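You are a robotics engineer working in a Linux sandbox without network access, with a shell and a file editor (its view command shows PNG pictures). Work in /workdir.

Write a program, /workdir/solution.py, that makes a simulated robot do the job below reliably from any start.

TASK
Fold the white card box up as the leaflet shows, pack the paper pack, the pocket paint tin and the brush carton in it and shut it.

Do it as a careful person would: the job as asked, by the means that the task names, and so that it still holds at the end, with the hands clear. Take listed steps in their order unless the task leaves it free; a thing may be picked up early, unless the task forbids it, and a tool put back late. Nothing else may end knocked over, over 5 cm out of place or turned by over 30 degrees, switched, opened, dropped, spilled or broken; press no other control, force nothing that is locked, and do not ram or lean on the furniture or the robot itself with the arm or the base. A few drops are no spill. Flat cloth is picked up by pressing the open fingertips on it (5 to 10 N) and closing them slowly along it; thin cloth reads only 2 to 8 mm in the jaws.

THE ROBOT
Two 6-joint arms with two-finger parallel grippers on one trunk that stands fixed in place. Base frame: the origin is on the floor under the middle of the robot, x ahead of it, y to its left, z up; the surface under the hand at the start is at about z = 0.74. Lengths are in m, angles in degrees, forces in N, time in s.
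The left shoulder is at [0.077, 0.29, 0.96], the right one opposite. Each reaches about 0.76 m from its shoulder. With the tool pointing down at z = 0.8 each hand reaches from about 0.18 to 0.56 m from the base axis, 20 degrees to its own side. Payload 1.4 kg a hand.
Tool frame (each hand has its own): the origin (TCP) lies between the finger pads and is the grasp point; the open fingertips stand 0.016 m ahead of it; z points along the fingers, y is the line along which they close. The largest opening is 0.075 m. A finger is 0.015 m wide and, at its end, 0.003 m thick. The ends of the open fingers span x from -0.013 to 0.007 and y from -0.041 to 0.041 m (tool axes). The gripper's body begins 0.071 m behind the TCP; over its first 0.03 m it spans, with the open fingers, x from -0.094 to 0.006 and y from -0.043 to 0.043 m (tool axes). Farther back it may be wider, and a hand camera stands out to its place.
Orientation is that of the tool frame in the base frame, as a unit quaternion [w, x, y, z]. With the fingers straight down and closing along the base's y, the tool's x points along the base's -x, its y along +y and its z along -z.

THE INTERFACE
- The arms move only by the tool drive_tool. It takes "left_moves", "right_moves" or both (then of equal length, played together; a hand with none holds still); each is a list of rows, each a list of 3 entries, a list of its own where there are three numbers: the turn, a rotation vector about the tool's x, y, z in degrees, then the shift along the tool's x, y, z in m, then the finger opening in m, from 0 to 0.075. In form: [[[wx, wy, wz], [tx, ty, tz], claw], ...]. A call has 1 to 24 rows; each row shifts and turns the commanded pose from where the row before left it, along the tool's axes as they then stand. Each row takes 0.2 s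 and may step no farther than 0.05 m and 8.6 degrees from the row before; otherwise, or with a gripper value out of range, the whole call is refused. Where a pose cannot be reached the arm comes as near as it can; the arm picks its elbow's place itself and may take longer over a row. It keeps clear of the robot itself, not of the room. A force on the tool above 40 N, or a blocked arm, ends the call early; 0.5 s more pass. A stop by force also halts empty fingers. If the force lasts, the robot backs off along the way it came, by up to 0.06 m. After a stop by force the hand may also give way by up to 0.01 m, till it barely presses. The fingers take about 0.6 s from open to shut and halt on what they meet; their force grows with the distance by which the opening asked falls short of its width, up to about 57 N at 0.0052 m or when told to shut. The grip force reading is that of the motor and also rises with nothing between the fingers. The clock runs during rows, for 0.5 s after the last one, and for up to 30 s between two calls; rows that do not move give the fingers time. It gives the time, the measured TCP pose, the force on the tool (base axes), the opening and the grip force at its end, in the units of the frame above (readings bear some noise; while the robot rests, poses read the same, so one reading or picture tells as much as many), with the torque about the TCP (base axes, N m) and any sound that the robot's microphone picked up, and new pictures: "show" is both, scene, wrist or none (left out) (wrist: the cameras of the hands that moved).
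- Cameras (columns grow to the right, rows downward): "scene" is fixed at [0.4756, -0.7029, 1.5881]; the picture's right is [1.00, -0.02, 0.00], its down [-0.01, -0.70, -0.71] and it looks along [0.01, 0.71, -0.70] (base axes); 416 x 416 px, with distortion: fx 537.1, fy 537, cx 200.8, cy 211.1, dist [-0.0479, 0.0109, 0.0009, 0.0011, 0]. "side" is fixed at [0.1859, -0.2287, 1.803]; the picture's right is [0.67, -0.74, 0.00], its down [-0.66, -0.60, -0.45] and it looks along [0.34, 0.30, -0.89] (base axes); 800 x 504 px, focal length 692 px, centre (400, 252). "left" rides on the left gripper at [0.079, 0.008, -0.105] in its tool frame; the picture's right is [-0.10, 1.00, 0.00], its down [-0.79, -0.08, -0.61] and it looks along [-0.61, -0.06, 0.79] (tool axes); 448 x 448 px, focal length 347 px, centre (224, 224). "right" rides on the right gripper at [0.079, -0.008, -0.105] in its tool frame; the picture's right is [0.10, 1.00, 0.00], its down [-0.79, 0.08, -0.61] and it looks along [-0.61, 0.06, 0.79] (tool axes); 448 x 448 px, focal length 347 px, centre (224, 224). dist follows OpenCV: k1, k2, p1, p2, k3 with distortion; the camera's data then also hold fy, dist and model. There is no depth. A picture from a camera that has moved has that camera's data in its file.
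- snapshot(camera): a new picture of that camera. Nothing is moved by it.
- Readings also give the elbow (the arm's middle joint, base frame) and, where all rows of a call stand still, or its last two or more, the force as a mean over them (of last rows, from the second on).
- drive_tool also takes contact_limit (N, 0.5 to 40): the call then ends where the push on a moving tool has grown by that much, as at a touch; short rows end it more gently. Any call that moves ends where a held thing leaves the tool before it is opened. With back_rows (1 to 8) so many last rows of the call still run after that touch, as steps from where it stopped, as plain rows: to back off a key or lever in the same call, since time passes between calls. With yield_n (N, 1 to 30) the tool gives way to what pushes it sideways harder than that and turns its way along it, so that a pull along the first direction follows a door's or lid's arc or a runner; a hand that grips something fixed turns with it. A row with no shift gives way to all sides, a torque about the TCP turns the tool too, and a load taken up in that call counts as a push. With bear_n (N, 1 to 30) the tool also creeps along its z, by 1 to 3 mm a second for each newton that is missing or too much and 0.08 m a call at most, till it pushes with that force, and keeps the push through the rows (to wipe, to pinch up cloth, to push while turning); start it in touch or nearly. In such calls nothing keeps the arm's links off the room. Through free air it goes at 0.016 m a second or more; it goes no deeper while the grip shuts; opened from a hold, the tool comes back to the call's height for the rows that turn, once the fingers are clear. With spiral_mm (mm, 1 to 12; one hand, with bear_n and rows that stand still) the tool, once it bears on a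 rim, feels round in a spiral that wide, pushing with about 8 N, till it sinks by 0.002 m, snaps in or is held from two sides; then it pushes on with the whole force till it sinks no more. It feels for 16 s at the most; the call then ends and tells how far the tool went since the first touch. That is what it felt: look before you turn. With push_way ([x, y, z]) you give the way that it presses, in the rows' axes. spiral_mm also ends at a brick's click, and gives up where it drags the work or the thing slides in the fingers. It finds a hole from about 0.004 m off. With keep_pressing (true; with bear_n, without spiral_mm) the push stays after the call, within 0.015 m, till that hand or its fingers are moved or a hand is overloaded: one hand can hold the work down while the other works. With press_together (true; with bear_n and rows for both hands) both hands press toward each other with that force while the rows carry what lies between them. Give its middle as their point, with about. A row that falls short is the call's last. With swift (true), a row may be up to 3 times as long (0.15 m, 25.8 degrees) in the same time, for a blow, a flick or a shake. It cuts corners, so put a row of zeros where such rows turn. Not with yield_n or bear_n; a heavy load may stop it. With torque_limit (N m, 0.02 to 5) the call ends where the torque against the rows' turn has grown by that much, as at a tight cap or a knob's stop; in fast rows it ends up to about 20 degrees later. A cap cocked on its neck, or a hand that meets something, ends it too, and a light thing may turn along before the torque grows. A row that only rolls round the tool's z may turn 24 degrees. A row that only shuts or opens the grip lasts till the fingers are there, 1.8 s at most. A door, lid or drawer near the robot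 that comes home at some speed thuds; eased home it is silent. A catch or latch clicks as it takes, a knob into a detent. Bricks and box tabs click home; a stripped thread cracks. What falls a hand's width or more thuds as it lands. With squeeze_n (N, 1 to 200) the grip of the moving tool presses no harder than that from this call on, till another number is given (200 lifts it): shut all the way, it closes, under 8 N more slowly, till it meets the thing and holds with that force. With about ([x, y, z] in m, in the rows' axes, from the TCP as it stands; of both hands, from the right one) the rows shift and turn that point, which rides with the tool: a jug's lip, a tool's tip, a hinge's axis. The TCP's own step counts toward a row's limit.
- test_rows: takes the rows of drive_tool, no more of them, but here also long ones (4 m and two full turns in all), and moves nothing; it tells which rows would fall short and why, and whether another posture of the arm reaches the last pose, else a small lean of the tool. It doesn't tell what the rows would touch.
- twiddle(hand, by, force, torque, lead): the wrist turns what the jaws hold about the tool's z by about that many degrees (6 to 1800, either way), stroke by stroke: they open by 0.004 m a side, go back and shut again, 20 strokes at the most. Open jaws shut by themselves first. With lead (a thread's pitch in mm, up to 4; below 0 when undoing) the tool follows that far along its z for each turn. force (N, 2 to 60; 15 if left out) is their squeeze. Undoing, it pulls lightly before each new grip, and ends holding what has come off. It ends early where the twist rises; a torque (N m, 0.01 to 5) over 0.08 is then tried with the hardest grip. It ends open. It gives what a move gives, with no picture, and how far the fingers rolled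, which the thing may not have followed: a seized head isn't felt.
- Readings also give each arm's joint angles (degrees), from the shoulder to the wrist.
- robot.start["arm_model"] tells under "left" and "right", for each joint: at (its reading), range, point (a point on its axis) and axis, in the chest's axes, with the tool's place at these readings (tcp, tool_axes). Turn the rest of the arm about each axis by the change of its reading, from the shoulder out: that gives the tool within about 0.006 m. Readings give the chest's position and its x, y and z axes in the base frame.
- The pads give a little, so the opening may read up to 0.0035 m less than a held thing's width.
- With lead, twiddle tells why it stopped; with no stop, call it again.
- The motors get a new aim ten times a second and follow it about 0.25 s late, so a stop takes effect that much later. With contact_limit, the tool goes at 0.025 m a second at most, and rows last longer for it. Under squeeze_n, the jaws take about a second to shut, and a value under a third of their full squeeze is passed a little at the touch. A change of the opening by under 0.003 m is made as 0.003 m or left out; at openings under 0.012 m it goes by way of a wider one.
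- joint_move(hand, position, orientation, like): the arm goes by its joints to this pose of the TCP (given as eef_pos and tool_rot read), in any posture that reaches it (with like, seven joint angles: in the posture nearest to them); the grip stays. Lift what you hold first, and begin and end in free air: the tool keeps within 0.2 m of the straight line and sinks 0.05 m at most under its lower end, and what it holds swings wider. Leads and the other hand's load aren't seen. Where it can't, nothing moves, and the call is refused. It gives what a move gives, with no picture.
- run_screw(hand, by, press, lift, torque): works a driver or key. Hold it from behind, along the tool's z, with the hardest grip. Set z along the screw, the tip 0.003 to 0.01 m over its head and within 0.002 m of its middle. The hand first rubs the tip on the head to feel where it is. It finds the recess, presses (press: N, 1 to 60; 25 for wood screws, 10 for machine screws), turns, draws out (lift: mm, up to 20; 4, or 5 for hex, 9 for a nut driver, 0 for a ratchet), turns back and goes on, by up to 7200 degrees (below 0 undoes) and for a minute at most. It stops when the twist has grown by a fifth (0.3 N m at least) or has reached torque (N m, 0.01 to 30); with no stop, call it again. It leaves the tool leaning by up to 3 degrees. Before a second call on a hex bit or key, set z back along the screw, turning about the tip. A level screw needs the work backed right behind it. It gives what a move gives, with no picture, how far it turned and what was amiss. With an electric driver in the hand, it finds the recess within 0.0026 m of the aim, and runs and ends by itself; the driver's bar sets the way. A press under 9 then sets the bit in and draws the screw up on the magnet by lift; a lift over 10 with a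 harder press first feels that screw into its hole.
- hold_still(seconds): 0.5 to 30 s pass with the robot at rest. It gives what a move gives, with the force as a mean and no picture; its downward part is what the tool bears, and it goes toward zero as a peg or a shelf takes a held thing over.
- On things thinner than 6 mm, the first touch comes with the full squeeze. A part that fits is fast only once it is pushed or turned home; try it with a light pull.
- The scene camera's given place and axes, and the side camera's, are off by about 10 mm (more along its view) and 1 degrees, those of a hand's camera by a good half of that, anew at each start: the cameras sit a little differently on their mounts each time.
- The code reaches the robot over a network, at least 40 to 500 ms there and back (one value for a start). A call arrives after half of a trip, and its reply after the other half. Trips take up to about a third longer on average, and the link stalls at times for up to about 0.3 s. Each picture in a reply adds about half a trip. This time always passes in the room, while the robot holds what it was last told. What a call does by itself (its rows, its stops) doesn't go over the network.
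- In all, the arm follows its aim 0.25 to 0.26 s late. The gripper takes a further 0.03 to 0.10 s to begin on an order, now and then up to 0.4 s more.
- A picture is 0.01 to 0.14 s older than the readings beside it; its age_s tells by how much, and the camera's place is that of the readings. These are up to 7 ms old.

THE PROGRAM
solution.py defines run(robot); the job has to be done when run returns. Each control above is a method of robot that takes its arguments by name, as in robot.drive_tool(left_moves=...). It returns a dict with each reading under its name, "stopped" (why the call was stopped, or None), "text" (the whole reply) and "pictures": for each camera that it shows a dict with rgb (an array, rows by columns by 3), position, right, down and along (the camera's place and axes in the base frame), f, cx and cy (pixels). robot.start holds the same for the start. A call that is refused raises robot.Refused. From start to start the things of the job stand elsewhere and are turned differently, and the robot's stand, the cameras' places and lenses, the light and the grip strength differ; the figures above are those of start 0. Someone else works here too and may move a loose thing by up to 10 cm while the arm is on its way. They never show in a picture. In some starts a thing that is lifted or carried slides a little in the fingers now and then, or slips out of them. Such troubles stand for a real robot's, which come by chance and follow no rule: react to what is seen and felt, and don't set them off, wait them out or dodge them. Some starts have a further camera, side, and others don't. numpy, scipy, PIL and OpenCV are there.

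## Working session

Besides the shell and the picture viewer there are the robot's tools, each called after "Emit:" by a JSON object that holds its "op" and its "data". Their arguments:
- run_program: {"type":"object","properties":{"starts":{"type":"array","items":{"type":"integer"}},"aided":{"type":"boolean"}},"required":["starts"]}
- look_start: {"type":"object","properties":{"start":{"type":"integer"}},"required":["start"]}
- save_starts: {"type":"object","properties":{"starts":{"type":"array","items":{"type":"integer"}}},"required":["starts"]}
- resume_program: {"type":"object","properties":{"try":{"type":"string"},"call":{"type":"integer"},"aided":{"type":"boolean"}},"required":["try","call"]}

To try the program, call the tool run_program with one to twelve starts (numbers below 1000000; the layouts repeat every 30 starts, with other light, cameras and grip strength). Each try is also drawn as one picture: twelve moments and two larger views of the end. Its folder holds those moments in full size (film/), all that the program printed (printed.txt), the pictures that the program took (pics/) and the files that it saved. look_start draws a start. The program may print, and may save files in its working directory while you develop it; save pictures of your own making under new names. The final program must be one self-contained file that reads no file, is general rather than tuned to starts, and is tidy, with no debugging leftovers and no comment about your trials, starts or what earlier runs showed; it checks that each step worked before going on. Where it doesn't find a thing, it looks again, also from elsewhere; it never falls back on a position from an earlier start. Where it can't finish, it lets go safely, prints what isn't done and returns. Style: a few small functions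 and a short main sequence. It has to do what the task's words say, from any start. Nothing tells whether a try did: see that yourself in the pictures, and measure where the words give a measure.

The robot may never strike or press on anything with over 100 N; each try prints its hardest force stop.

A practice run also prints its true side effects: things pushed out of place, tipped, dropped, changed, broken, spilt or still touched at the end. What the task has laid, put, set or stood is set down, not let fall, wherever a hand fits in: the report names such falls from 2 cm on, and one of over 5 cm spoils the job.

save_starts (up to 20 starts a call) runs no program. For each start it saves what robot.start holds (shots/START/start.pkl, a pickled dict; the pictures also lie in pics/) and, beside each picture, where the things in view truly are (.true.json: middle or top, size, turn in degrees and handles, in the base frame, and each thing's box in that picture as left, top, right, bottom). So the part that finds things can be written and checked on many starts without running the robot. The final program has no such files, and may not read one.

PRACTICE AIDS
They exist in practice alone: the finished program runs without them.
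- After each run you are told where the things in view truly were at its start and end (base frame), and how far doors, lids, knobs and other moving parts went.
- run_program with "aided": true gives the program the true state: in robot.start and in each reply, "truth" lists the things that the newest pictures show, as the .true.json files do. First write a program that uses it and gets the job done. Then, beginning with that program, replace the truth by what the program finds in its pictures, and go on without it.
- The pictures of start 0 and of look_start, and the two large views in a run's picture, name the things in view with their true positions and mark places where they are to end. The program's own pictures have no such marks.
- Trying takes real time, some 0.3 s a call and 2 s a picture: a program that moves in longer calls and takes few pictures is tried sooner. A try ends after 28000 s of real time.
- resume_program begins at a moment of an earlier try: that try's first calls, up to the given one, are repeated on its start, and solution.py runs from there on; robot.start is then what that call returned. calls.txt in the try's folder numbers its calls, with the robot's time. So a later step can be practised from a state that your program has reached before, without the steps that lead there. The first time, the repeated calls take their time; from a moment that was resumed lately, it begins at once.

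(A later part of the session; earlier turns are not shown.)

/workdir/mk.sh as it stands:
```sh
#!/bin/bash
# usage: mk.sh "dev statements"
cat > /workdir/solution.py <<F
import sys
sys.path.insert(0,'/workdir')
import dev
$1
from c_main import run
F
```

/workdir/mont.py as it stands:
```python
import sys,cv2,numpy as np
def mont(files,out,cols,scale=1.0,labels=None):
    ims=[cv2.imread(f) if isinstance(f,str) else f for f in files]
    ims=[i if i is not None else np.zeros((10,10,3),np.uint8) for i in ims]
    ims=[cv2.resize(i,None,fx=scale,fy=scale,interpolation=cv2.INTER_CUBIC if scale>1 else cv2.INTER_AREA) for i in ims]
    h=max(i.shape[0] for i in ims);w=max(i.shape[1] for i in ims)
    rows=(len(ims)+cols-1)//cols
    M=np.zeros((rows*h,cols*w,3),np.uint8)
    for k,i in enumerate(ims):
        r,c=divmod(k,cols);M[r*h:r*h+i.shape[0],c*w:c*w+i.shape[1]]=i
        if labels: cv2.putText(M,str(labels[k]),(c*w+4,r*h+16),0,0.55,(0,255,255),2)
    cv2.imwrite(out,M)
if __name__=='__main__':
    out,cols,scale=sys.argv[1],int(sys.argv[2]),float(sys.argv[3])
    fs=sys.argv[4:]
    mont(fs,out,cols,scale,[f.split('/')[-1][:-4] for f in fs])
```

```bash
cd /workdir && cat c_fold.py | sed -n 1,175p; ls runs/162_start377/pics/*.png | xargs -n1 basename | tr '\n' ' '
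```

```text
from c_job import *

# ---------------------------------------------------------------- folding

# Panels that are raised from the table: width, places along the crease (mm) and tilts at which the hand clears the rest.
TILTS = (0, 12, -12, 24, -24, 36)
FLAT = {"left side": (49.7, (30, 50, 0, -30), TILTS), "right side": (49.7, (30, 50, 0, -30), TILTS),
        "left wing": (40.7, (15,), TILTS), "right wing": (40.7, (15,), TILTS),
        "flap": (41.4, (-25,), (0, 12, 24)), "inner": (50.1, (-18,), (13, 24))}


class Crease:
    """A panel whose crease lies on the table, seen in a cut across the crease."""

    def __init__(self, box, name, along=0.0, blade=1, tilt=0.0):
        k = NAMES.index(name)
        self.name, self.hold = name, (along, blade, tilt)
        self.creases = ("top", "inner") if name == "inner" else (name,)
        self.axis = box.hinges[k]
        self.out = cross(UP, self.axis)
        way = box.axes[:, 1] if abs(self.axis @ box.axes[:, 1]) > 0.5 else box.axes[:, 0]
        self.origin = np.mean([box.pivots[NAMES.index(n)] for n in self.creases], axis=0) + along / 1000 * way
        self.width, self.angle = FLAT[name][0], sum(box[n] for n in self.creases)
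        self.upright = tool(azimuth(blade * self.axis), tilt, azimuth(blade * self.axis))

    def point(self, out, up):
        """A point out from the crease and up from the table, in mm."""
        return np.r_[self.origin[:2], TABLE] + (out * self.out + up * UP) / 1000

    def arc(self, angle, radius, behind=0.0):
        """A point on the panel folded to an angle, or behind it."""
        return self.origin + about(self.axis, angle) @ (radius * self.out - behind * UP) / 1000

    def expect(self, bot, angle, spread):
        bot.world.expect(self.name, angle - sum(bot.box[name] for name in self.creases[:-1]), spread)

    def hand(self, lean):
        """Jaws across the crease, turned about it the way that the panel folds."""
        return about(self.axis, lean) @ self.upright

    def straddle(self, inner, outer, depth=0.0):
        """Tip, turn and opening that put the inner fingertip on one point, and the outer pad on another."""
        span = outer - inner
        lean = np.degrees(np.arctan2(span[2], span @ self.out) - np.arcsin(depth / np.linalg.norm(span)))
        opening = np.sqrt(span @ span - depth ** 2)
        return inner + about(self.axis, lean) @ self.out * opening / 2, self.hand(lean), opening


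def reach_crease(bot, arm, name):
    """A place along the crease and a turn of the hand at which it can do all its work there."""
    _, places, tilts = FLAT[name]
    if "side" in name and bot.box["left back ear"] > 30:         # the fingers widen upward and would bend an ear open
        places = (14, 0, -14)
    for most, tilt, along, blade in itertools.product((35, 28, 21), tilts, places, (1, -1)):
        poses = [(5, 20, most), (-15, 25, most), (28, 0, -3), (15, 80, 0), (-45, 80, 0), (10, 15, 18), (-35, 5, 10)]
        crease = Crease(bot.box, name, along, blade, tilt)
        if all(arm.posture(crease.point(out, up), crease.hand(lean)) is not None for out, up, lean in poses):
            return crease
    raise Failed(f"the {name} is out of reach")


def sprung(peak):
    """The angle that a crease keeps after it was bent to a peak."""
    return max(0.68 * (peak - 18), 0.0)


def bear_down(bot, arm, tip, R, push, aside=0.0):
    """Lower the open jaws onto the card and press."""
    low = tip + 0.012 * UP
    bot.follow({arm: [(np.r_[(tip + aside)[:2], arm.goal[0][2]], R, OPEN), (low + aside,)]}, step=0.02)
    bot.follow({arm: [(low - 0.004 * UP,), (tip - 0.001 * UP,), (tip - 0.002 * UP, R, OPEN, push)]}, step=0.006, swing=4)


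def lift_off(bot, arm, crease):
    tip = arm.goal[0]
    bot.retreat(arm, [(None, None, OPEN, arm.push / 2), (None, None, OPEN, FREE), (tip + 0.01 * UP,), (tip + 0.015 * UP,),
                      (crease.point(12, 75), crease.hand(0))])


def prise(bot, arm, crease):
    """Lift a panel by its edge, with the inner fingertip holding the card down."""
    start = crease.angle if crease.angle > 4 else 0
    edge = crease.arc(start, crease.width, 1.4)
    depth = edge[2] - TABLE
    inner = edge + (CARD - depth) * UP - (OPEN - 0.007) * crease.out
    tip, R, _ = crease.straddle(inner, edge + 0.007 * crease.out, depth)
    bear_down(bot, arm, tip, R, wrench(-19 * UP, 0.5 * (inner - tip)))
    tip, R, span = crease.straddle(inner, edge, depth)
    bot.follow({arm: [(tip - 0.002 * UP, R, span - 0.015)] * 3}, squeeze_n=12)
    dev.note = '%.0f/%.0f gf%.0f z%.0f' % (1000 * arm.width, 1000 * span, arm.grip, 1000 * (arm.pose[0][2] - TABLE))
    crease.expect(bot, crease.angle + 3, 6)
    if arm.width > span - 0.011:
        inner = edge + (CARD - depth) * UP - arm.width * crease.out
        down, pull = (29, 0) if crease.name == "right side" else (27, 4.5)       # the loose blank slides easily that way
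        steps = []
        for share in np.linspace(1, 6, 6) / 6:
            angle = start + 46 * share
            edge = crease.arc(angle, crease.width, 1.4)
            tip, R, span = crease.straddle(inner, edge, depth)
            raising = about(crease.axis, angle) @ UP * 4 * min((angle - start) / 15, 1)
            steps.append((tip - 0.002 * UP, R, span - 0.015,
                          wrench(-down * UP - pull * share * crease.out, inner - tip) + wrench(raising, edge - tip)))
        bot.play({arm: arm.track(steps, 0.05, 16)})
        if arm.grip > 2:
            R = arm.pose[1]
            height = 0.004 + arm.width * abs(R[2, 1]) + depth * abs(R[2, 2])
            crease.expect(bot, max(sprung(np.degrees(np.arcsin(min(1000 * height / crease.width, 1)))), start), 3)
    dev.prised(bot, arm, crease)
    lift_off(bot, arm, crease)


def pinch(bot, arm, crease):
    """Close the jaws on a raised panel while they lift it; gives how far from the crease they hold it, or None."""
    R = crease.hand(0)
    floor = 0.028 if "side" in crease.name and bot.box["front"] > 80 else 0.004      # stay above what is packed
    depth = min(crease.arc(crease.angle, crease.width, 1.4)[2] - TABLE - floor, 0.03)

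    def pose(angle, gap=None):
        slant = np.radians(angle)
        gap = depth / np.tan(slant) + CARD / np.sin(slant) if gap is None else gap
        return crease.arc(angle, crease.width, 1.4) - depth * UP - crease.out * gap / 2, R, max(gap - 0.003, 0)

    tip = pose(crease.angle, OPEN - 0.026)[0]
    bot.follow({arm: [(np.r_[tip[:2], arm.goal[0][2]], R, OPEN), (tip,)]}, step=0.015)
    angles = np.degrees(np.arctan2(1, np.linspace(1 / np.tan(np.radians(crease.angle)), 0, 9)))
    bot.follow({arm: [pose(angle) for angle in angles]}, step=0.012)
    bot.follow({arm: [(None, None, 0.0)] * 4})
    dev.status(bot, 'pinched %.0f gf%.0f' % (1000 * depth, arm.grip), [arm])
    return crease.width - 1000 * depth if arm.width > 0.001 else None


def farthest(arm, crease, radius):
    """How far the hand can turn a pinched panel."""
    most = 115
    while most < 130 and arm.posture(crease.arc(most + 5, radius), crease.hand(most - 80)) is not None:
        most += 5
    return most


def bend(bot, arm, crease, radius, most):
    """Turn a pinched panel past upright and back."""
    path = [(crease.arc(angle, radius), crease.hand(angle - 90), 0.0) for angle in np.linspace(90, most, 8)]
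    bot.follow({arm: [(*pose, np.r_[-2 * UP, 0.3 * crease.axis]) for pose in path[1:]]}, swing=8)
    bot.link.hold_still(seconds=1.5)
    dev.status(bot, 'bent %d' % most, [arm])
    bot.follow({arm: [(*pose, FREE) for pose in path[-2::-1]]}, swing=8)
    crease.expect(bot, sprung(most), 8)


def crush(bot, arm, crease, most):
    """Push a standing panel over with the outer finger, while the inner fingertip holds the card down."""
    radius = 0.6 * crease.width
    depth = (crease.width - radius) / 1000
    inner = crease.point(-crease.width - 3, 2.8)
    steps = []
    for angle in np.linspace(crease.angle, most, 12):
        contact, beyond = (crease.width, depth) if angle < 122 else (radius, 0.0)
        tip, R, span = crease.straddle(inner, crease.arc(angle, contact, 1.4), beyond)
        outer = 2 * tip - inner
        load = np.interp(angle, [crease.angle, 100, 150], [0, 5, 11]) * (about(crease.axis, angle) @ UP)
        steps.append((tip, R, span - 0.001, wrench(-25 * UP - load, inner - tip) + wrench(load, outer - tip)))
    tip, R, _ = crease.straddle(inner, inner + OPEN * about(crease.axis, 6) @ crease.out)
    bear_down(bot, arm, tip, R, wrench(-19 * UP, inner - tip), 0.016 * crease.out)
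    bot.play({arm: arm.track(steps, 0.05, 12)})
    bot.link.hold_still(seconds=1.5)
    dev.status(bot, 'crushed %.0f gf%.0f' % (dev.leaned(bot, arm, crease), arm.grip), [arm])
    bot.play({arm: arm.track([(*step[:3], step[3] * share) for step, share in zip(steps[::-2], (1, 1, 0.8, 0.6, 0.4))], 0.05, 12)})
    crease.expect(bot, sprung(most - 5), 8)
    lift_off(bot, arm, crease)


def let_go(bot, arm):
    tip = arm.goal[0]
    bot.follow({arm: [(tip, None, 0.03, FREE)] * 2 + [(tip, None, OPEN), (np.r_[tip[:2], TABLE + 0.085],)]})

000_left.png 000_right.png 000_scene.png 000_side.png 008_side.png 009_scene.png 013_left.png 015_left.png 018_left.png 020_left.png 023_left.png 024_side.png 034_left.png 035_side.png 044_left.png 045_side.png 054_left.png 055_side.png 064_left.png 065_side.png 074_left.png 075_side.png 084_left.png 085_side.png 094_left.png 095_side.png 109_side.png 110_scene.png 113_left.png 114_side.png 123_left.png 124_side.png 133_left.png 134_side.png 144_left.png 145_side.png 153_left.png 154_side.png 162_left.png 163_side.png 172_left.png 173_side.png 180_left.png 181_side.png 195_side.png 196_scene.png 199_left.png 200_side.png 209_left.png 210_side.png 218_left.png 219_side.png 228_left.png 229_side.png 236_left.png 237_side.png 245_left.png 246_side.png 255_left.png 256_side.png 263_left.png 264_side.png 
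```

View /workdir/runs/162_start377/film.png

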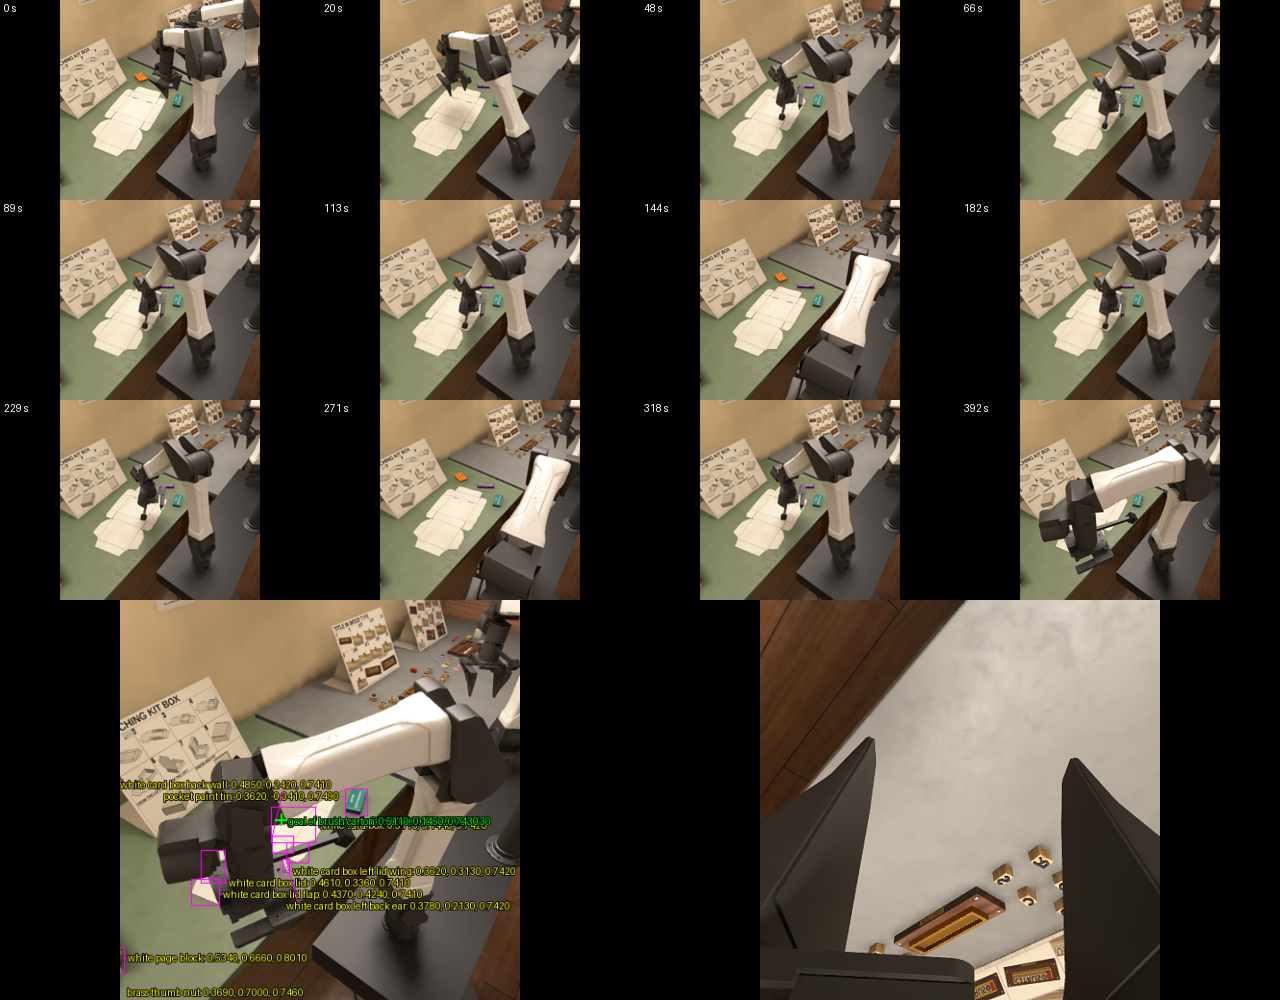

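```bash
cd /workdir && sed -n 175,262p c_fold.py; ./mk.sh "dev.UNTIL='make room';dev.ONCE=True"; grep -n "def prised" -A12 dev.py; grep -n "def check" -A22 dev.py
```

```text
def find_crease(bot, arm, name):
    """Hover over a panel and measure it."""
    crease = reach_crease(bot, arm, name)
    bot.travel(arm, crease.point(12 if crease.angle < 60 else -45, 80), crease.hand(0), OPEN, 0.08)
    bot.survey(arm, (name,))
    return Crease(bot.box, name, *crease.hold)


def take_panel(bot, arm, name):
    """Raise a panel until the jaws hold it upright; gives its crease and the radius held."""
    for _ in range(8):
        crease = find_crease(bot, arm, name)
        if crease.angle < 23:
            prise(bot, arm, crease)
        elif radius := pinch(bot, arm, crease):
            crease.expect(bot, max(sprung(90), crease.angle), 8)
            return crease, radius
        else:
            crease.expect(bot, crease.angle, 12)
            let_go(bot, arm)
    raise Failed(f"the {name} does not come up")


def fold_panel(bot, arm, name, wanted, peak):
    """Fold a panel so far past upright that it keeps the wanted angle when it springs back."""
    crushed = 0
    for _ in range(12):
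        if "side" in name:
            set_box(bot, bot.place, (28, 40, 12))
        crease = find_crease(bot, arm, name)
        if crease.angle > wanted - max(crushed - 2, 0):
            return
        if crease.angle < 23:
            prise(bot, arm, crease)
        elif crease.angle > 62:
            crush(bot, arm, crease, peak + 3 * crushed)
            crushed += 1
        else:
            if radius := pinch(bot, arm, crease):
                bend(bot, arm, crease, radius, min(peak, farthest(arm, crease, radius)))
            else:
                crease.expect(bot, crease.angle, 12)
            let_go(bot, arm)
    raise Failed(f"the {name} does not stay up")


def carry(bot, arm, place):
    """Slide the box that the hand holds toward another place, as far as the hand can turn."""
    world, (tip, R), centre = bot.world, arm.goal, bot.box.centre
    start = world.state[world.PLACE].copy()
    change = np.r_[place[:2] - start[:2], wrap(place[2] - start[2])]
    path, done = [(tip, R)], np.zeros(3)
    for step in np.linspace(0, change, 3 + int(abs(change[2]) / 8))[1:]:
        pose = centre + np.r_[step[:2], 0] / 1000 + yaw(step[2]) @ (tip - centre), yaw(step[2]) @ R
        if arm.posture(*pose) is None:
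            break
        path, done = path + [pose], step
    bot.follow({arm: path}, step=0.012, swing=4)
    dev.status(bot, 'carried', [arm])
    world.reset(world.PLACE, start + done, [6, 6, 2])


def set_box(bot, place, within=(13, 14, 3.5)):
    """Bring the box to a place (x, y in mm, yaw) by one of its sides, unless it is there."""
    for _ in range(6):
        miss = bot.world.state[World.PLACE] - place
        if np.all(np.abs([*miss[:2], wrap(miss[2])]) < within):
            return
        nearest = 0.215 if bot.box["left side"] > 23 else 0.245
        side, outward = ("left side", -1) if bot.box.at(-136, 30)[0] > nearest else ("right side", 1)
        bot.park(bot.right)
        take_panel(bot, bot.left, side)
        if abs(wrap(miss[2])) > 70:                      # crosswise, the blank needs more room in front of the robot
            carry(bot, bot.left, [455, bot.box.centre[1] * 1000, bot.box.yaw])
            carry(bot, bot.left, [455, bot.box.centre[1] * 1000, 50 * np.sign(wrap(miss[2]))])
        if abs(wrap(bot.box.yaw - place[2])) <= 70:      # the side shoves the box when it springs back
            carry(bot, bot.left, np.add(place, [0.45 * outward * (85 - bot.box[side]), 0, 0]))
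        let_go(bot, bot.left)
        bot.survey(bot.left, (side,))
    raise Failed("the box does not stay in place")


def ear_line(box, name, angle):
    """The foot of an ear's crease, and the way that the ear points when it is turned by an angle."""
    across, along = 1 if "right" in name else -1, 1 if "back" in name else -1
    return box.at(86.5 * across, 73.2 * along), yaw(across * along * angle) @ box.axes[:, 1] * along
64:def prised(bot,arm,crease):
65-    print('  prise',note,'lean %.0f g%.0f/%.0f gf%.0f'%(leaned(bot,arm,crease),1000*arm.width,1000*arm.opening,arm.grip),[true_angle(bot,n) for n in crease.creases],'guess %.0f'%bot.box[crease.name])
66-def check(bot,pictures,names,shares):
67-    from c_box import NAMES
68-    w=bot.world
69-    print(bot.link.n,'see',*['%s %.0f/%.0f'%(KEY.get(n,n),bot.box[n],true_angle(bot,n)) for n in names],'at %.0f %.0f %.0f'%tuple(w.state[w.PLACE]),np.round(shares,1) if min(shares)<0.6 else '',error(bot))
70-    for p in pictures: cv2.imwrite('see_%03d_%s.jpg'%(bot.link.n,p.name),draw(w,p))
71-    pickle.dump((pictures,w.state,w.cover,names,[true_angle(bot,n) for n in NAMES]),open('see_%03d.pkl'%bot.link.n,'wb'))
72-def item(bot,it,found):
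73-    t=bot.link.truth.get(it.name)
74-    print(bot.link.n,it.name,'found' if found else 'NOT FOUND','%.0f %.0f %.0f score %.2f'%(*1000*it.centre[:2],it.yaw,it.score),'' if not t else '| %.0f %.0f %.0f z%.0f t%s'%(*1000*(t['centre']-it.centre)[:2],(t['yaw']-it.yaw+90)%180-90,1000*t['centre'][2]-740,t['tilt']))
75-def lid_state(bot):
76-    L=bot.link
66:def check(bot,pictures,names,shares):
67-    from c_box import NAMES
68-    w=bot.world
69-    print(bot.link.n,'see',*['%s %.0f/%.0f'%(KEY.get(n,n),bot.box[n],true_angle(bot,n)) for n in names],'at %.0f %.0f %.0f'%tuple(w.state[w.PLACE]),np.round(shares,1) if min(shares)<0.6 else '',error(bot))
70-    for p in pictures: cv2.imwrite('see_%03d_%s.jpg'%(bot.link.n,p.name),draw(w,p))
71-    pickle.dump((pictures,w.state,w.cover,names,[true_angle(bot,n) for n in NAMES]),open('see_%03d.pkl'%bot.link.n,'wb'))
72-def item(bot,it,found):
73-    t=bot.link.truth.get(it.name)
74-    print(bot.link.n,it.name,'found' if found else 'NOT FOUND','%.0f %.0f %.0f score %.2f'%(*1000*it.centre[:2],it.yaw,it.score),'' if not t else '| %.0f %.0f %.0f z%.0f t%s'%(*1000*(t['centre']-it.centre)[:2],(t['yaw']-it.yaw+90)%180-90,1000*t['centre'][2]-740,t['tilt']))
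75-def lid_state(bot):
76-    L=bot.link
77-    if 'white card box' in L.truth: print('     ',*['%s%s %.0f'%(k,'' if L.seen[k]>=L.n-1 else '?',L.truth[k]['now']) for k in('back','lid','flap','LW','RW') if k in L.truth])
78-def roll_state(bot):
79-    L=bot.link
80-    if 'white card box' in L.truth: print('     ',*['%s%s %.1f'%(k,'' if L.seen[k]>=L.n else '?',L.truth[k]['now']) for k in('front','top','inner') if k in L.truth])
81-JOINTS=[]
82-def joints(bot):
83-    with open('joints.pkl','ab') as f: pickle.dump((bot.link.n,[(a.aim,getattr(a,'sent',a.aim),a.q,a.heading,a.push,a.width,a.grip,bot.reply[a.name+'_ft_force']) for a in bot.arms]),f)
84-SPOIL=[]
85-def spoil(n):
86-    if n in SPOIL: SPOIL.remove(n);print('SPOILT',n);return True
87-def shot(bot):
88-    for n in ('right','side'): bot.link.snapshot(camera=n)
```

Emit:
{"op": "run_program", "data": {"starts": [377]}}

```text
start 377: the program ran to its end; ended at 174 s after 88 calls; force stops 0; side effects: none; picture: runs/163_start377/film.png
truly, at the start (base frame, m): white card box middle [0.52, 0.152, 0.741], turned 15.0 degrees; paper pack middle [0.694, -0.084, 0.748], turned -22.0 degrees; white card box inside top [0.52, 0.153, 0.743], turned 15.0 degrees; pocket paint tin middle [0.362, -0.041, 0.749], turned 110.0 degrees; brush carton middle [0.5, -0.11, 0.748], turned -145.0 degrees; white card box left side middle [0.412, 0.123, 0.741], turned to 0.0 degrees (shut 90.0, open 0.0); white card box left back ear middle [0.386, 0.221, 0.741], turned to 0.0 degrees (shut 90.0, open 0.0); white card box left front ear middle [0.439, 0.024, 0.741], turned to -0.0 degrees (shut 90.0, open 0.0); white card box left lid wing middle [0.371, 0.32, 0.741], turned to 0.0 degrees (shut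 90.0, open 0.0); white card box back wall middle [0.494, 0.25, 0.741], turned to -0.0 degrees (shut 90.0, open 0.0); white card box front wall middle [0.546, 0.053, 0.741], turned to -0.0 degrees (shut 90.0, open 0.0); white card box inner wall middle [0.561, -0.001, 0.741], turned to 0.0 degrees (shut 90.0, open 0.0); white card box wall top middle [0.554, 0.026, 0.741], turned to -0.0 degrees (shut 90.0, open 0.0); white card box lid middle [0.469, 0.343, 0.741], turned to 0.0 degrees (shut 90.0, open 0.0); white card box right side middle [0.628, 0.18, 0.741], turned to 0.0 degrees (shut 90.0, open 0.0); white card box right back ear middle [0.602, 0.278, 0.741], turned to 0.0 degrees (shut 90.0, open 0.0)
truly, at the end (base frame, m): white card box middle [0.417, 0.197, 0.742], turned 1.0 degrees; paper pack middle [0.694, -0.084, 0.748], turned -22.0 degrees; white card box inside top [0.417, 0.199, 0.743], turned 1.0 degrees; pocket paint tin middle [0.493, -0.344, 0.749], turned 0.0 degrees; brush carton middle [0.5, -0.11, 0.748], turned -145.0 degrees; white card box left lid wing middle [0.311, 0.396, 0.742], turned to 0.0 degrees (shut 90.0, open 0.0); white card box left back ear middle [0.311, 0.296, 0.76], turned to -0.0 degrees (shut 90.0, open 0.0); white card box lid flap middle [0.41, 0.487, 0.741], turned to 0.0 degrees (shut 90.0, open 0.0); white card box lid middle [0.412, 0.395, 0.741], turned to 0.1 degrees (shut 90.0, open 0.0); white card box back wall middle [0.414, 0.299, 0.742], turned to -0.1 degrees (shut 90.0, open 0.0); brass thumb nut middle [0.369, 0.7, 0.746], turned -90.0 degrees; white card box left side middle [0.314, 0.195, 0.76], turned to 48.6 degrees (shut 90.0, open 0.0); white card box right lid wing middle [0.513, 0.401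, 0.742], turned to 0.4 degrees (shut 90.0, open 0.0); brass thumb nut middle [0.369, 0.76, 0.746], turned -90.0 degrees; white page block middle [0.534, 0.666, 0.801], turned 0.0 degrees; white card box right back ear middle [0.526, 0.301, 0.742], turned to 0.0 degrees (shut 90.0, open 0.0)
truly, parts that move: white card box left side turns from 90 (shut) to 0 (open) degrees: 0 at the start, 0 to 86.8 on the way, 48.6 at the end; white card box left back ear turns from 90 (shut) to 0 (open) degrees: 0 at the start, 0 to 0 on the way, -0 at the end; white card box left front ear turns from 90 (shut) to 0 (open) degrees: -0 at the start, -0 to -0 on the way, -0 at the end; white card box left lid wing turns from 90 (shut) to 0 (open) degrees: 0 at the start, 0 to 0 on the way, 0 at the end; white card box back wall turns from 90 (shut) to 0 (open) degrees: -0 at the start, -0.8 to 0.1 on the way, -0.1 at the end; white card box front wall turns from 90 (shut) to 0 (open) degrees: -0 at the start, -0 to 0.6 on the way, 0.4 at the end; white card box inner wall turns from 90 (shut) to 0 (open) degrees: 0 at the start, 0 to 0 on the way, -0 at the end; white card box wall top turns from 90 (shut) to 0 (open) degrees: -0 at the start, -0 to -0 on the way, -0 at the end
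```

```bash
cd /workdir && head -20 runs/163_start377/log.txt; sed -n 18,42p runs/162_start377/calls.txt | cut -c1-200; A=runs/162_start377/pics; B=runs/163_start377; ls $B | head -30 | tr '\n' ' '; python3 mont.py /tmp/a.png 4 1 $A/013_left.png $A/015_left.png $A/018_left.png $A/020_left.png $A/023_left.png $A/034_left.png $A/044_left.png $A/263_left.png
```

```text
== find the blank t=0 real=0 saved at 0
10 see at 514 152 15  
12 see at 513 152 15  
14 see at 515 152 15  
16 see at 515 153 15  
   edge 0.27600000000000013 -0.22799999999999976 [408. 197.  -1.]
== make room for folding t=32 real=23 saved at 16
19 see L -0/nan at 516 150 15  
  prise 66/68 gf13 z-3 lean 32 g60/47 gf9 [nan] guess 19
29 see L 19/nan at 515 149 15  
  prise 65/67 gf8 z-1 lean 30 g55/41 gf10 [nan] guess 32
39 see L 30/nan at 514 149 15  
42 pinched 21 gf54 l(-83,47,30)F(-1,3,4)g2  
43 carried l(-174,144,30)F(-1,3,6)g2  
46 see L 49/nan at 409 195 1  
49 see at 409 194 1  
51 see at 413 199 1  
53 see at 413 199 2  
55 see at 413 200 2  
77 paint tin found 352 -42 123 score 1.45 
18 34.7 s snapshot
19 34.9 s snapshot
20 38.6 s drive_tool
21 40.5 s drive_tool
22 41.8 s drive_tool
23 43.7 s drive_tool
24 47.8 s drive_tool
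25 48.9 s drive_tool
26 49.7 s drive_tool
27 49.8 s snapshot
28 50.0 s snapshot
29 53.7 s drive_tool
30 55.7 s drive_tool
31 57.2 s drive_tool
32 59.7 s drive_tool
33 60.7 s drive_tool
34 61.6 s drive_tool
35 61.7 s snapshot
36 61.9 s snapshot
37 65.6 s drive_tool
38 67.5 s drive_tool
39 68.9 s drive_tool
40 71.3 s drive_tool
41 72.4 s drive_tool
42 73.2 s drive_tool
calls.txt film film.png joints.pkl log.txt pics printed.txt see_010.pkl see_010_left.jpg see_012.pkl see_012_left.jpg see_014.pkl see_014_left.jpg see_016.pkl see_016_left.jpg see_019.pkl see_019_left.jpg see_019_side.jpg see_029.pkl see_029_left.jpg see_029_side.jpg see_039.pkl see_039_left.jpg see_039_side.jpg see_046.pkl see_046_left.jpg see_046_side.jpg see_049.pkl see_049_right.jpg see_051.pkl 
```

View /tmp/a.png

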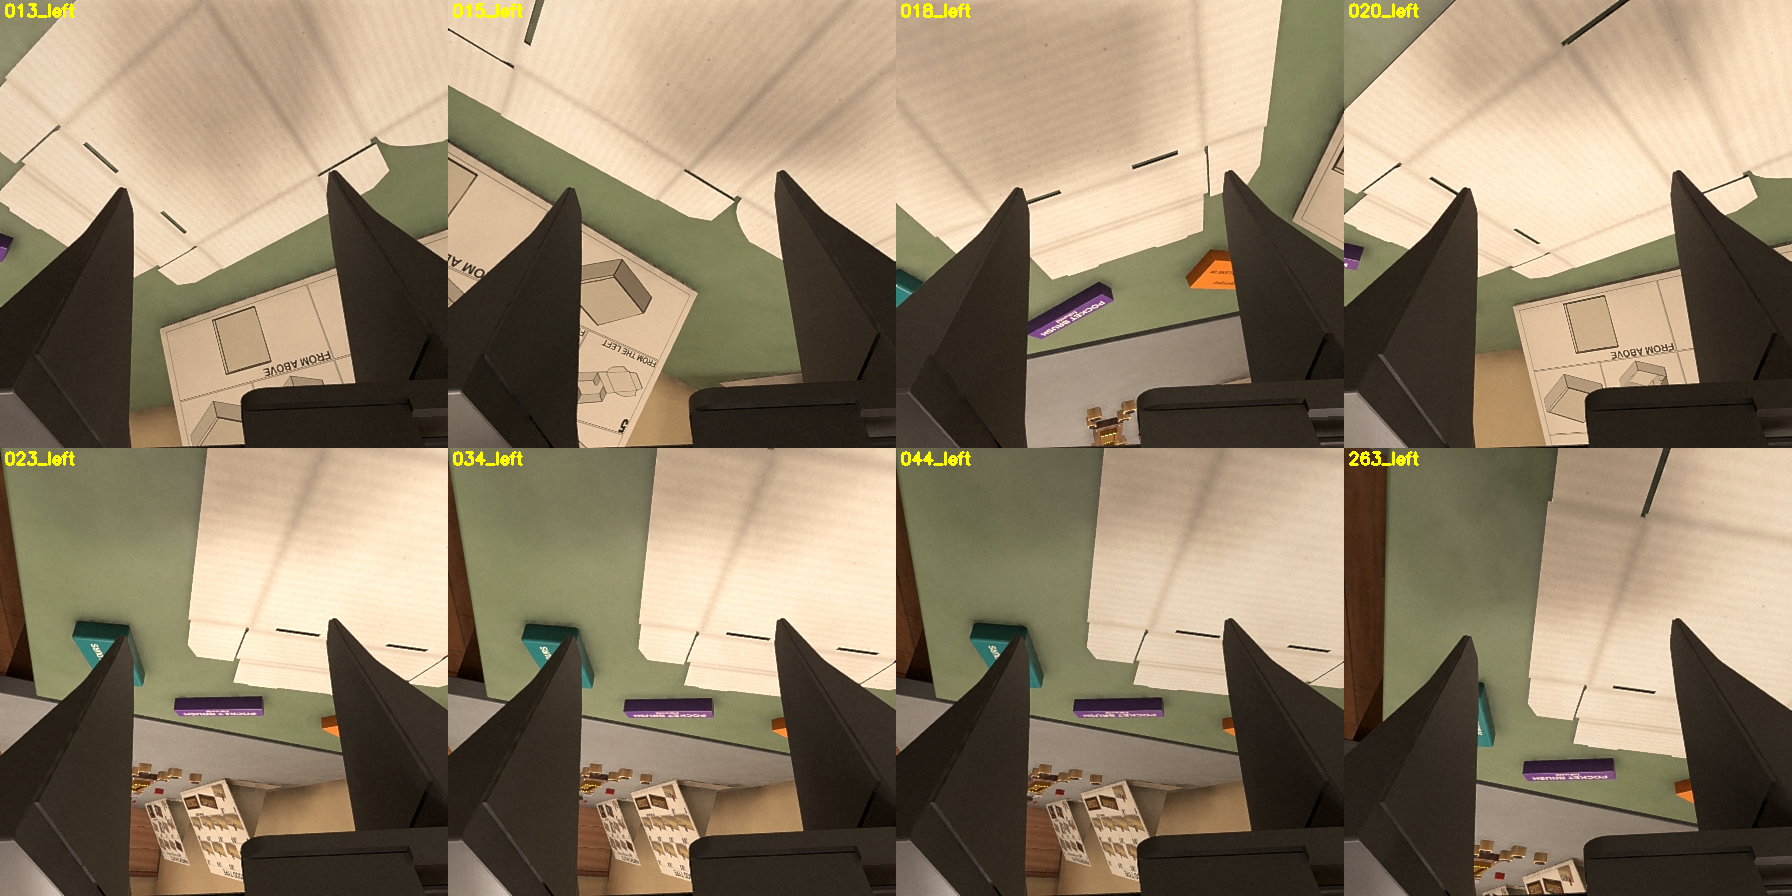

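```bash
cd /workdir && sed -n 110,346p c_see.py
```

```text
        values = np.exp(values)
        drop = (values[:, :-4] - values[:, 4:]) / values.max(1, keepdims=True)
        drop, steps = np.where(free[:, None], drop, np.abs(drop)), steps[2:-2]
        peaks = (drop[:, 1:-1] >= drop[:, :-2]) & (drop[:, 1:-1] > drop[:, 2:])
        best = np.argmax(peaks * np.minimum(drop[:, 1:-1], 0.3 + 0.1 * drop[:, 1:-1])
                         * np.exp(-0.5 * (steps[1:-1] / reach) ** 2), axis=1)
        rows = np.arange(len(best))
        a, b, c = drop[rows, best], drop[rows, best + 1], drop[rows, best + 2]
        offsets = steps[best + 1] + 0.25 * (a - c) / np.minimum(a - 2 * b + c, -1e-9)
        return offsets, peaks[rows, best] & (b > 0.05)


def lookup(image, pixels):
    size = np.array(image.shape[1::-1])
    cells = np.clip(np.rint(pixels).astype(int), 0, size - 1)
    return image[cells[..., 1], cells[..., 0]] * np.all((pixels >= 0) & (pixels < size), axis=-1)[..., None]


def fingertips(pictures):
    """Pixels of the two open fingertips, from pictures with changing backgrounds."""
    value = np.max([cv2.blur(picture.rgb.max(2), (2, 2), anchor=(0, 0)) for picture in pictures], axis=0).astype(float)
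    tips = []
    for first in (80, 260):
        window = value[135:265, first:first + 115]
        dark = np.percentile(window[-20:], 5)
        level = dark + 0.45 * (np.percentile(window[:70], 30) - dark)
        _, labels = cv2.connectedComponents((window < level).astype(np.uint8))
        rows, columns = np.nonzero(labels == np.bincount(labels[-1], labels[-1] > 0).argmax())
        tips.append([first + 0.5 + columns[rows < rows.min() + 4].mean(), 135 + np.sort(rows)[2]])
    return np.array(tips)


# ---------------------------------------------------------------- estimation

class World:
    """Kalman filter over the errors of arms and cameras, the place of the box and its crease angles."""

    PARTS = {"left": slice(0, 21), "right": slice(21, 42), "scene": slice(42, 48), "side": slice(48, 54)}
    PLACE, ANGLES = slice(54, 57), slice(57, 57 + len(NAMES))

    def __init__(self, robot):
        self.robot = robot
        fixed = [0.8, 0.8, 0.8, 8, 8, 15]
        spread = np.r_[Arm.SPREAD, Arm.SPREAD, fixed, fixed, 30, 30, 5, np.full(len(NAMES), 0.01)]
        self.state, self.cover = np.zeros(len(spread)), np.diag(spread ** 2)
        self.publish(self.state)

    def publish(self, state):
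        self.state = state
        self.box = Box(state[self.PLACE], state[self.ANGLES])
        for arm in self.robot.arms:
            arm.error = state[self.PARTS[arm.name]]

    def reset(self, indices, values, spread):
        """Forget what is known about some numbers of the state."""
        indices, state = np.arange(len(self.state))[indices], self.state.copy()
        self.cover[indices, :] = self.cover[:, indices] = 0
        self.cover[indices, indices], state[indices] = np.square(spread), values
        self.publish(state)

    def loosen(self, distance, degrees):
        """The box may have slid, and its folds may have shifted."""
        spread = np.zeros(len(self.state))
        spread[self.PLACE], spread[self.ANGLES] = (distance, distance, degrees), 1.5 * (self.box.angles > 8)
        self.cover = self.cover + np.diag(spread ** 2)

    def expect(self, name, angle, spread=4.0):
        self.reset([self.ANGLES.start + NAMES.index(name)], angle, spread)

    def linearise(self, picture, state, unsure=()):
        """Visible edge points of the box in a picture, and how their pixels change with the state."""
        box, part = Box(state[self.PLACE], state[self.ANGLES]), self.PARTS[picture.name]
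        spins, shifts = picture.calibrate(state[part])
        points, along, owners, free = box.edges(picture, unsure)
        motion = np.zeros((len(points), len(state), 3))
        motion[:, part] = -shifts - cross(spins[None], (points - picture.position)[:, None])
        motion[:, self.ANGLES] = np.radians(cross(box.hinges[None], points[:, None] - box.pivots))
        motion[:, self.ANGLES] *= BLANK.carries.T[owners][..., None]
        motion[:, self.PLACE] = np.eye(3) / 1000
        motion[:, self.PLACE.stop - 1] = motion[:, self.ANGLES.start]
        depth = np.linalg.norm(points - picture.position, axis=1)
        noise = np.hypot(1.8, 0.0012 * picture.focal[0] / depth) * np.where(free, 1.0, 1.5)
        return (*picture.normals(points, along), free, noise, picture.slopes(points) @ motion.transpose(0, 2, 1))

    def search(self, picture, state, unsure):
        """The state that fits best on a coarse grid over the three least certain directions."""
        pixels, normals, free, _, J = (part[::2] for part in self.linearise(picture, state, unsure))
        root = np.linalg.cholesky(self.cover)
        _, sizes, ways = np.linalg.svd(J.reshape(-1, len(root)) @ root / np.sqrt(len(pixels)), full_matrices=False)
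        if sizes[0] < 2:
            return state
        pitch = max(2.0, np.prod(sizes[:3]) ** (1 / 3) / 3.5)
        grid = np.stack(np.meshgrid(*[np.arange(-int(3 * size / pitch), int(3 * size / pitch) + 1) * pitch / size
                                      for size in sizes[:3]]), axis=-1).reshape(-1, 3)
        grid = grid[np.sum(grid ** 2, axis=1) < 10]
        moves = root @ ways[:3].T
        match = -np.sum(lookup(picture.gradient(0.7 * pitch), pixels + np.einsum("nik,gk->gni", J @ moves, grid))
                        * normals, axis=-1)
        score = np.where(free, match * np.abs(match), 0.4 * match ** 2).sum(1) - 0.5 * np.sum(grid ** 2, axis=1)
        return state + moves @ grid[np.argmax(score)]

    def observe(self, picture, unsure=(), guess=0.0):
        """Fit the box's edges to a picture; gives the share of its outline that was found."""
        if picture.arm:
            first = self.PARTS[picture.name].start
            self.reset(slice(first + 6, first + 12), 0.0, Arm.SPREAD[6:12])
        if len(self.linearise(picture, self.state + guess, unsure)[0]) < 25:
            return 0.0
        state, known = self.search(picture, self.state + guess, unsure), np.linalg.inv(self.cover)
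        for reach in (12, 8, 6, 4, 3, 2.5):
            reach *= 1.0 if picture.arm else 0.6
            pixels, normals, free, noise, J = self.linearise(picture, state, unsure)
            offsets, found = picture.nearest_edges(pixels, normals, free, reach)
            J, step = np.einsum("ni,nik->nk", normals, J), np.zeros(len(state))
            for _ in range(4):
                misses = np.where(found, offsets, 99) - J @ step
                weights = found / (noise * (1 + (misses / (0.3 * reach + 0.3)) ** 2)) ** 2
                total = known + J.T @ (J * weights[:, None])
                step = np.linalg.solve(total, J.T @ (weights * offsets * found) + known @ (self.state - state))
            state = state + step
        share = np.sum(free & (np.abs(misses) < 1.5)) / max(np.sum(free), 15)
        surprise = (state - self.state) @ known @ (state - self.state)
        if share > 0.4 and surprise < 80:
            self.cover = np.linalg.inv(total)
            self.cover = (self.cover + self.cover.T) / 2
            self.publish(state)
            return share
        return 0.0

    def observe_arm(self, picture):
        """Fit an arm's errors to its camera's picture, from further guesses of height and pitch while the fit is poor."""
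        state, cover, fits = self.state, self.cover, []
        shoulder, wrist = np.eye(len(state))[self.PARTS[picture.name]][[1, 3]]
        for lower, steeper in itertools.product((0, 3, -3), (0, 6, -6)):
            self.cover = cover.copy()
            self.publish(state)
            share = self.observe(picture, guess=lower * (shoulder - wrist) + steeper * wrist)
            fits.append((share, -len(fits), self.state, self.cover))
            if share > 0.9:
                break
        share, _, state, self.cover = max(fits)
        self.publish(state)
        return share

    def relocate(self, pictures, unsure):
        """Fit the box's place, searching farther afield until the pictures agree with it."""
        state, cover, fits = self.state, self.cover, []
        for (*slid, turned), order in itertools.product(((7, 1.5, 0), (20, 5, 0), (45, 10, 0), (45, 8, 25), (45, 8, -25)), (1, -1)):
            self.cover = cover.copy()
            self.publish(state + turned * (np.arange(len(state)) == self.PLACE.stop - 1))
            self.loosen(*slid)
            shares = [self.observe(picture, unsure) for picture in pictures[::order]][::order]
            score = self.match(pictures, [{}], unsure)[0] + 10 * shares[0] if any(shares) else -np.inf
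            fits.append((score, -len(fits), self.state, self.cover, shares))
            if max(fits)[4][0] > (0.75 if len(fits) < 6 else 0.55) and min(max(fits)[4]) > 0.45:
                break
        _, _, state, self.cover, shares = max(fits)
        self.publish(state)
        return shares

    def match(self, pictures, choices, unsure=()):
        """How well the pictures agree with each choice of crease angles."""
        scores = np.zeros(len(choices))
        for picture in pictures:
            picture.calibrate(self.state[self.PARTS[picture.name]])
            gradient = picture.gradient(2.2 if picture.arm else 1.2)
            for k, choice in enumerate(choices):
                box = Box(self.state[self.PLACE], [choice.get(name, self.box[name]) for name in NAMES])
                points, along, _, free = box.edges(picture, unsure)
                if len(points):
                    pixels, normals = picture.normals(points, along)
                    fit = -np.sum(lookup(gradient, pixels) * normals, axis=1)
                    scores[k] += np.where(free, np.maximum(fit, 0) ** 2 - 0.4, 0.6 * (fit ** 2 - 0.12)).sum()
        return scores

    def doubtful(self):
        return [name for name, variance in zip(NAMES, np.diag(self.cover)[self.ANGLES]) if variance > 120]

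    def scan(self, pictures, name, unsure=()):
        """Find the angle of a crease, trusting the pictures more than what was expected."""
        index, angles = self.ANGLES.start + NAMES.index(name), np.r_[0:54:3, 54:122:1.5]
        surprise = (angles - self.state[index]) ** 2 / (self.cover[index, index] + 1)
        scores = self.match(pictures, [{name: angle} for angle in angles], unsure) - 4 * np.log1p(surprise / 4)
        self.expect(name, angles[np.argmax(scores)], 3.0)

    def observe_fingertips(self, pictures):
        """Tie a hand's camera to its fingertips."""
        picture, seen = pictures[0], fingertips(pictures)
        last = self.PARTS[picture.name].stop

        def pixels(error):
            picture.axes, picture.position = picture.mount(error)
            return picture.project(APEX).ravel()

        error = self.state[last - 6:last]
        H = np.zeros((4, len(self.state)))
        H[:, last - 6:last] = np.array([(pixels(error + 0.01 * e) - pixels(error)) / 0.01 for e in np.eye(6)]).T
        gain = self.cover @ H.T @ np.linalg.inv(H @ self.cover @ H.T + 0.5 * np.eye(4))
        self.cover = self.cover - gain @ H @ self.cover
        self.publish(self.state + gain @ (seen.ravel() - pixels(error)))

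    def find_blank(self, pictures):
        """Look for the flat blank all over the table."""
        cell, half = 0.004, 82
        grid = np.stack(np.meshgrid(np.arange(-0.1, 1.0, cell), np.arange(-0.55, 0.8, cell), [TABLE + CARD],
                                    indexing="ij"), axis=-1)[:, :, 0]
        slopes = []
        for picture in pictures:
            picture.calibrate(self.state[self.PARTS[picture.name]])
            view = cv2.remap(picture.white, picture.project(grid).astype(np.float32), None, cv2.INTER_LINEAR)
            view = cv2.GaussianBlur(view, (0, 0), 1.3)
            slope = np.dstack([cv2.Sobel(view, -1, 0, 1), cv2.Sobel(view, -1, 1, 0)]) / 8
            slope /= np.maximum(np.linalg.norm(slope, axis=2, keepdims=True), 0.06)
            slopes.append(slope * picture.sees(grid.reshape(-1, 3)).reshape(grid.shape[:2])[..., None])
        outer = BLANK.panel_at(BLANK.points + 0.006 * BLANK.normals) < 0
        best = (-np.inf,)
        for angle in range(-180, 180, 3):
            cells = np.rint(BLANK.points[outer] @ yaw(angle)[:2].T / cell).astype(int) + half
            pattern = np.zeros((2 * half + 1, 2 * half + 1, 2), np.float32)
            np.add.at(pattern, tuple(cells.T), -BLANK.normals[outer] @ yaw(angle)[:2].T)
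            scores = [cv2.matchTemplate(slope, pattern, cv2.TM_CCORR) for slope in slopes]
            score = sum(0.2 * s + 0.8 * cv2.dilate(s, np.ones((7, 7))) for s in scores)
            i, j = np.unravel_index(score.argmax(), score.shape)
            best = max(best, (score[i, j], *1000 * grid[i + half, j + half, :2], angle))
        self.reset(self.PLACE, best[1:], [20, 20, 3])
        return sum(self.observe(picture) for picture in pictures) > 0


def table_corner(pictures):
    """The near right corner of the green table."""
    green = False
    for picture in pictures:
        grid, view, seen = picture.from_above((0.16, -0.5), (0.7, 0.6), TABLE, 0.004)
        tint = cv2.medianBlur(view @ np.float32([-1.5, 2, -0.5]), 5)
        green = green | seen & (tint > np.percentile(tint[seen], [30, 90]).mean())
    return grid[np.argmax(green.sum(1) > 10), np.argmax(green.sum(0) > 10), :2]
```

```bash
cd /workdir && ls runs/163_start377/pics/*.png | xargs -n1 basename | head -16 | tr '\n' ' '; cat probe_state.py | head -30; sed -n 60,160p c_arm.py
```

```text
000_left.png 000_right.png 000_scene.png 000_side.png 008_side.png 009_scene.png 013_left.png 015_left.png 018_left.png 020_left.png 023_left.png 024_side.png 036_left.png 037_side.png 049_left.png 050_side.png def run(robot):
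    seen={}
    for c in ('side','scene','left','right'):
        r=robot.snapshot(camera=c)
        for t in r['truth']:
            if 'card box' in t['name']: seen[t['name']]=t
    print(' '.join('%s=%.1f'%(k[15:],t['now']) for k,t in seen.items() if 'now' in t))
    t=seen['white card box'];print(t['centre'],t['yaw'],t['tilt'])


def wrench(force, lever=(0, 0, 0)):
    return np.r_[force, np.cross(lever, force)]


def tool(blade, lean=0.0, toward=0.0):
    """Fingers down with their slanted edge toward azimuth blade, tips then leaned toward an azimuth."""
    a = np.radians(toward)
    return about([np.sin(a), -np.cos(a), 0], lean) @ yaw(blade) @ np.diag([-1.0, 1.0, -1.0])


# ---------------------------------------------------------------- arms

class Arm:
    """Kinematics of one arm, with the errors of its joint readings and its friction."""

    JOINTS = [0, 1, 3, 4, 5, 6]
    LAG = np.array([0.33, 0.45, 0.8, 0.55, 0.65, 0.58])       # deg by which a moving joint trails
    DRAG = 0.085                                              # more of that at the shoulder, per N m
    STIFFNESS = np.array([80, 80, 80, 10, 10, 10.0])          # N m per rad
    # joint zeros and their drift with posture (deg), sag (deg per N m), camera turn (deg) and shift (mm)
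    SPREAD = np.array([1.2, 1.5, 1.5, 2.0, 2.0, 1.5, 0.12, 0.12, 0.15, 0.25, 0.25, 0.25,
                       0.12, 0.2, 0.5, 0.6, 0.6, 0.6, 4.5, 4.5, 4.5])

    def __init__(self, start, name):
        model, chest = start["arm_model"][name], np.array(start["chest position"])
        self.name = name
        self.zero = np.array(model["at"])[self.JOINTS]
        self.low, self.high = np.array(model["range"])[self.JOINTS].T
        self.low[2] = 22.0                   # a stretched elbow moves in jerks
        self.points = np.array(model["point"])[self.JOINTS] + chest
        self.axes = np.array([unit(model["axis"][j]) for j in self.JOINTS])
        self.home = squared(np.array(model["tool_axes"]).T)
        self.home_tip = np.array(model["tcp"]) + chest + self.home @ TIP
        self.error = np.zeros(len(self.SPREAD))
        self.q = self.zero.copy()
        self.read(start)
        self.command, self.adrift = self.forward(self.q)[:2], False
        self.aim = self.q.copy()
        self.heading = np.zeros(6)
        self.opening = min(self.width, OPEN)
        self.push = FREE

    def forward(self, q):
        R, t, points, axes = np.eye(3), np.zeros(3), [], []
        for point, axis, angle in zip(self.points, self.axes, np.radians(q - self.zero)):
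            points.append(R @ point + t)
            axes.append(R @ axis)
            step = turn(axis * angle)
            t, R = R @ (point - step @ point) + t, R @ step
        return R @ self.home_tip + t, R @ self.home, np.array(points), np.array(axes)

    def inverse(self, tip, R, q, lever=0.2):
        """Joint angles for a fingertip pose, and by how much they miss it; a turn counts as at this lever."""
        for _ in range(50):
            p, S, points, axes = self.forward(q)
            miss = np.r_[tip - p, lever * rotvec(R @ S.T)]
            if np.abs(miss).max() < 2e-5:
                break
            J = np.r_[cross(axes, p - points).T, lever * axes.T]
            for _ in range(3):
                step = np.degrees(np.linalg.solve(J.T @ J + 2e-5 * np.eye(6), J.T @ miss))
                stuck = ((q <= self.low) & (step < 0)) | ((q >= self.high) & (step > 0))
                if not stuck.any():
                    break
                J = J * ~stuck
            moved = np.clip(q + step * min(1.0, 25 / (np.abs(step).max() + 1e-9)), self.low, self.high)
            if np.abs(moved - q).max() < 1e-3:
                break
            q = moved
        return q, np.linalg.norm(miss)

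    def load(self, q):
        """Gravity torque on the shoulder, elbow and wrist."""
        _, R, points, axes = self.forward(q)
        masses = [(1.2, (points[1] + points[2]) / 2), (0.9, (points[2] + points[3]) / 2),
                  (0.45, points[4]), (1.0, points[5] + 0.05 * R[:, 2])]
        return np.array([sum(axes[j] @ cross(c - points[j], -9.8 * m * UP) for m, c in masses[j - 1:])
                         for j in (1, 2, 3)])

    def bend(self, load, error=None):
        """True minus read joint angles."""
        error = self.error if error is None else error
        return error[:6] + error[6:12] + np.r_[0, error[12:15] * load, 0, 0]

    def true_pose(self, q):
        return self.forward(q + self.bend(self.load(q)))[:2]

    def limbs(self):
        """Balls (x, y, z, radius) that cover the arm."""
        tip, R, points, _ = self.forward(self.q + self.bend(self.load(self.q)))
        hand = [tip + R @ p for p in ([0, 0, -0.13], [0.08, 0, -0.12], [-0.065, 0, -0.1], [0, 0, -0.015])]
        rods = [(points[1], points[2], 0.05), (points[2], points[3], 0.05), (points[3], points[4], 0.055),
                (points[4], hand[0], 0.05), (hand[0], hand[1], 0.035), (hand[0], hand[2], 0.05),
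                (hand[2], hand[3], 0.012 + self.width / 2)]
        return np.array([[*p, radius] for a, b, radius in rods for p in np.linspace(a, b, 6)])

    def solve(self, tip, R, near, lever=0.2):
        q, miss = self.inverse(tip, R, near + self.error[:6], lever)
        return q - self.bend(self.load(q)), missxargs: basename: terminated by signal 13
```

Emit:
{"op": "save_starts", "data": {"starts": [377,382]}}

```text
shots/377: start.pkl, pics/000_scene.true.json, pics/000_right.true.json, pics/000_left.true.json, pics/000_side.true.json
shots/382: start.pkl, pics/000_scene.true.json, pics/000_right.true.json, pics/000_left.true.json, pics/000_side.true.json
```

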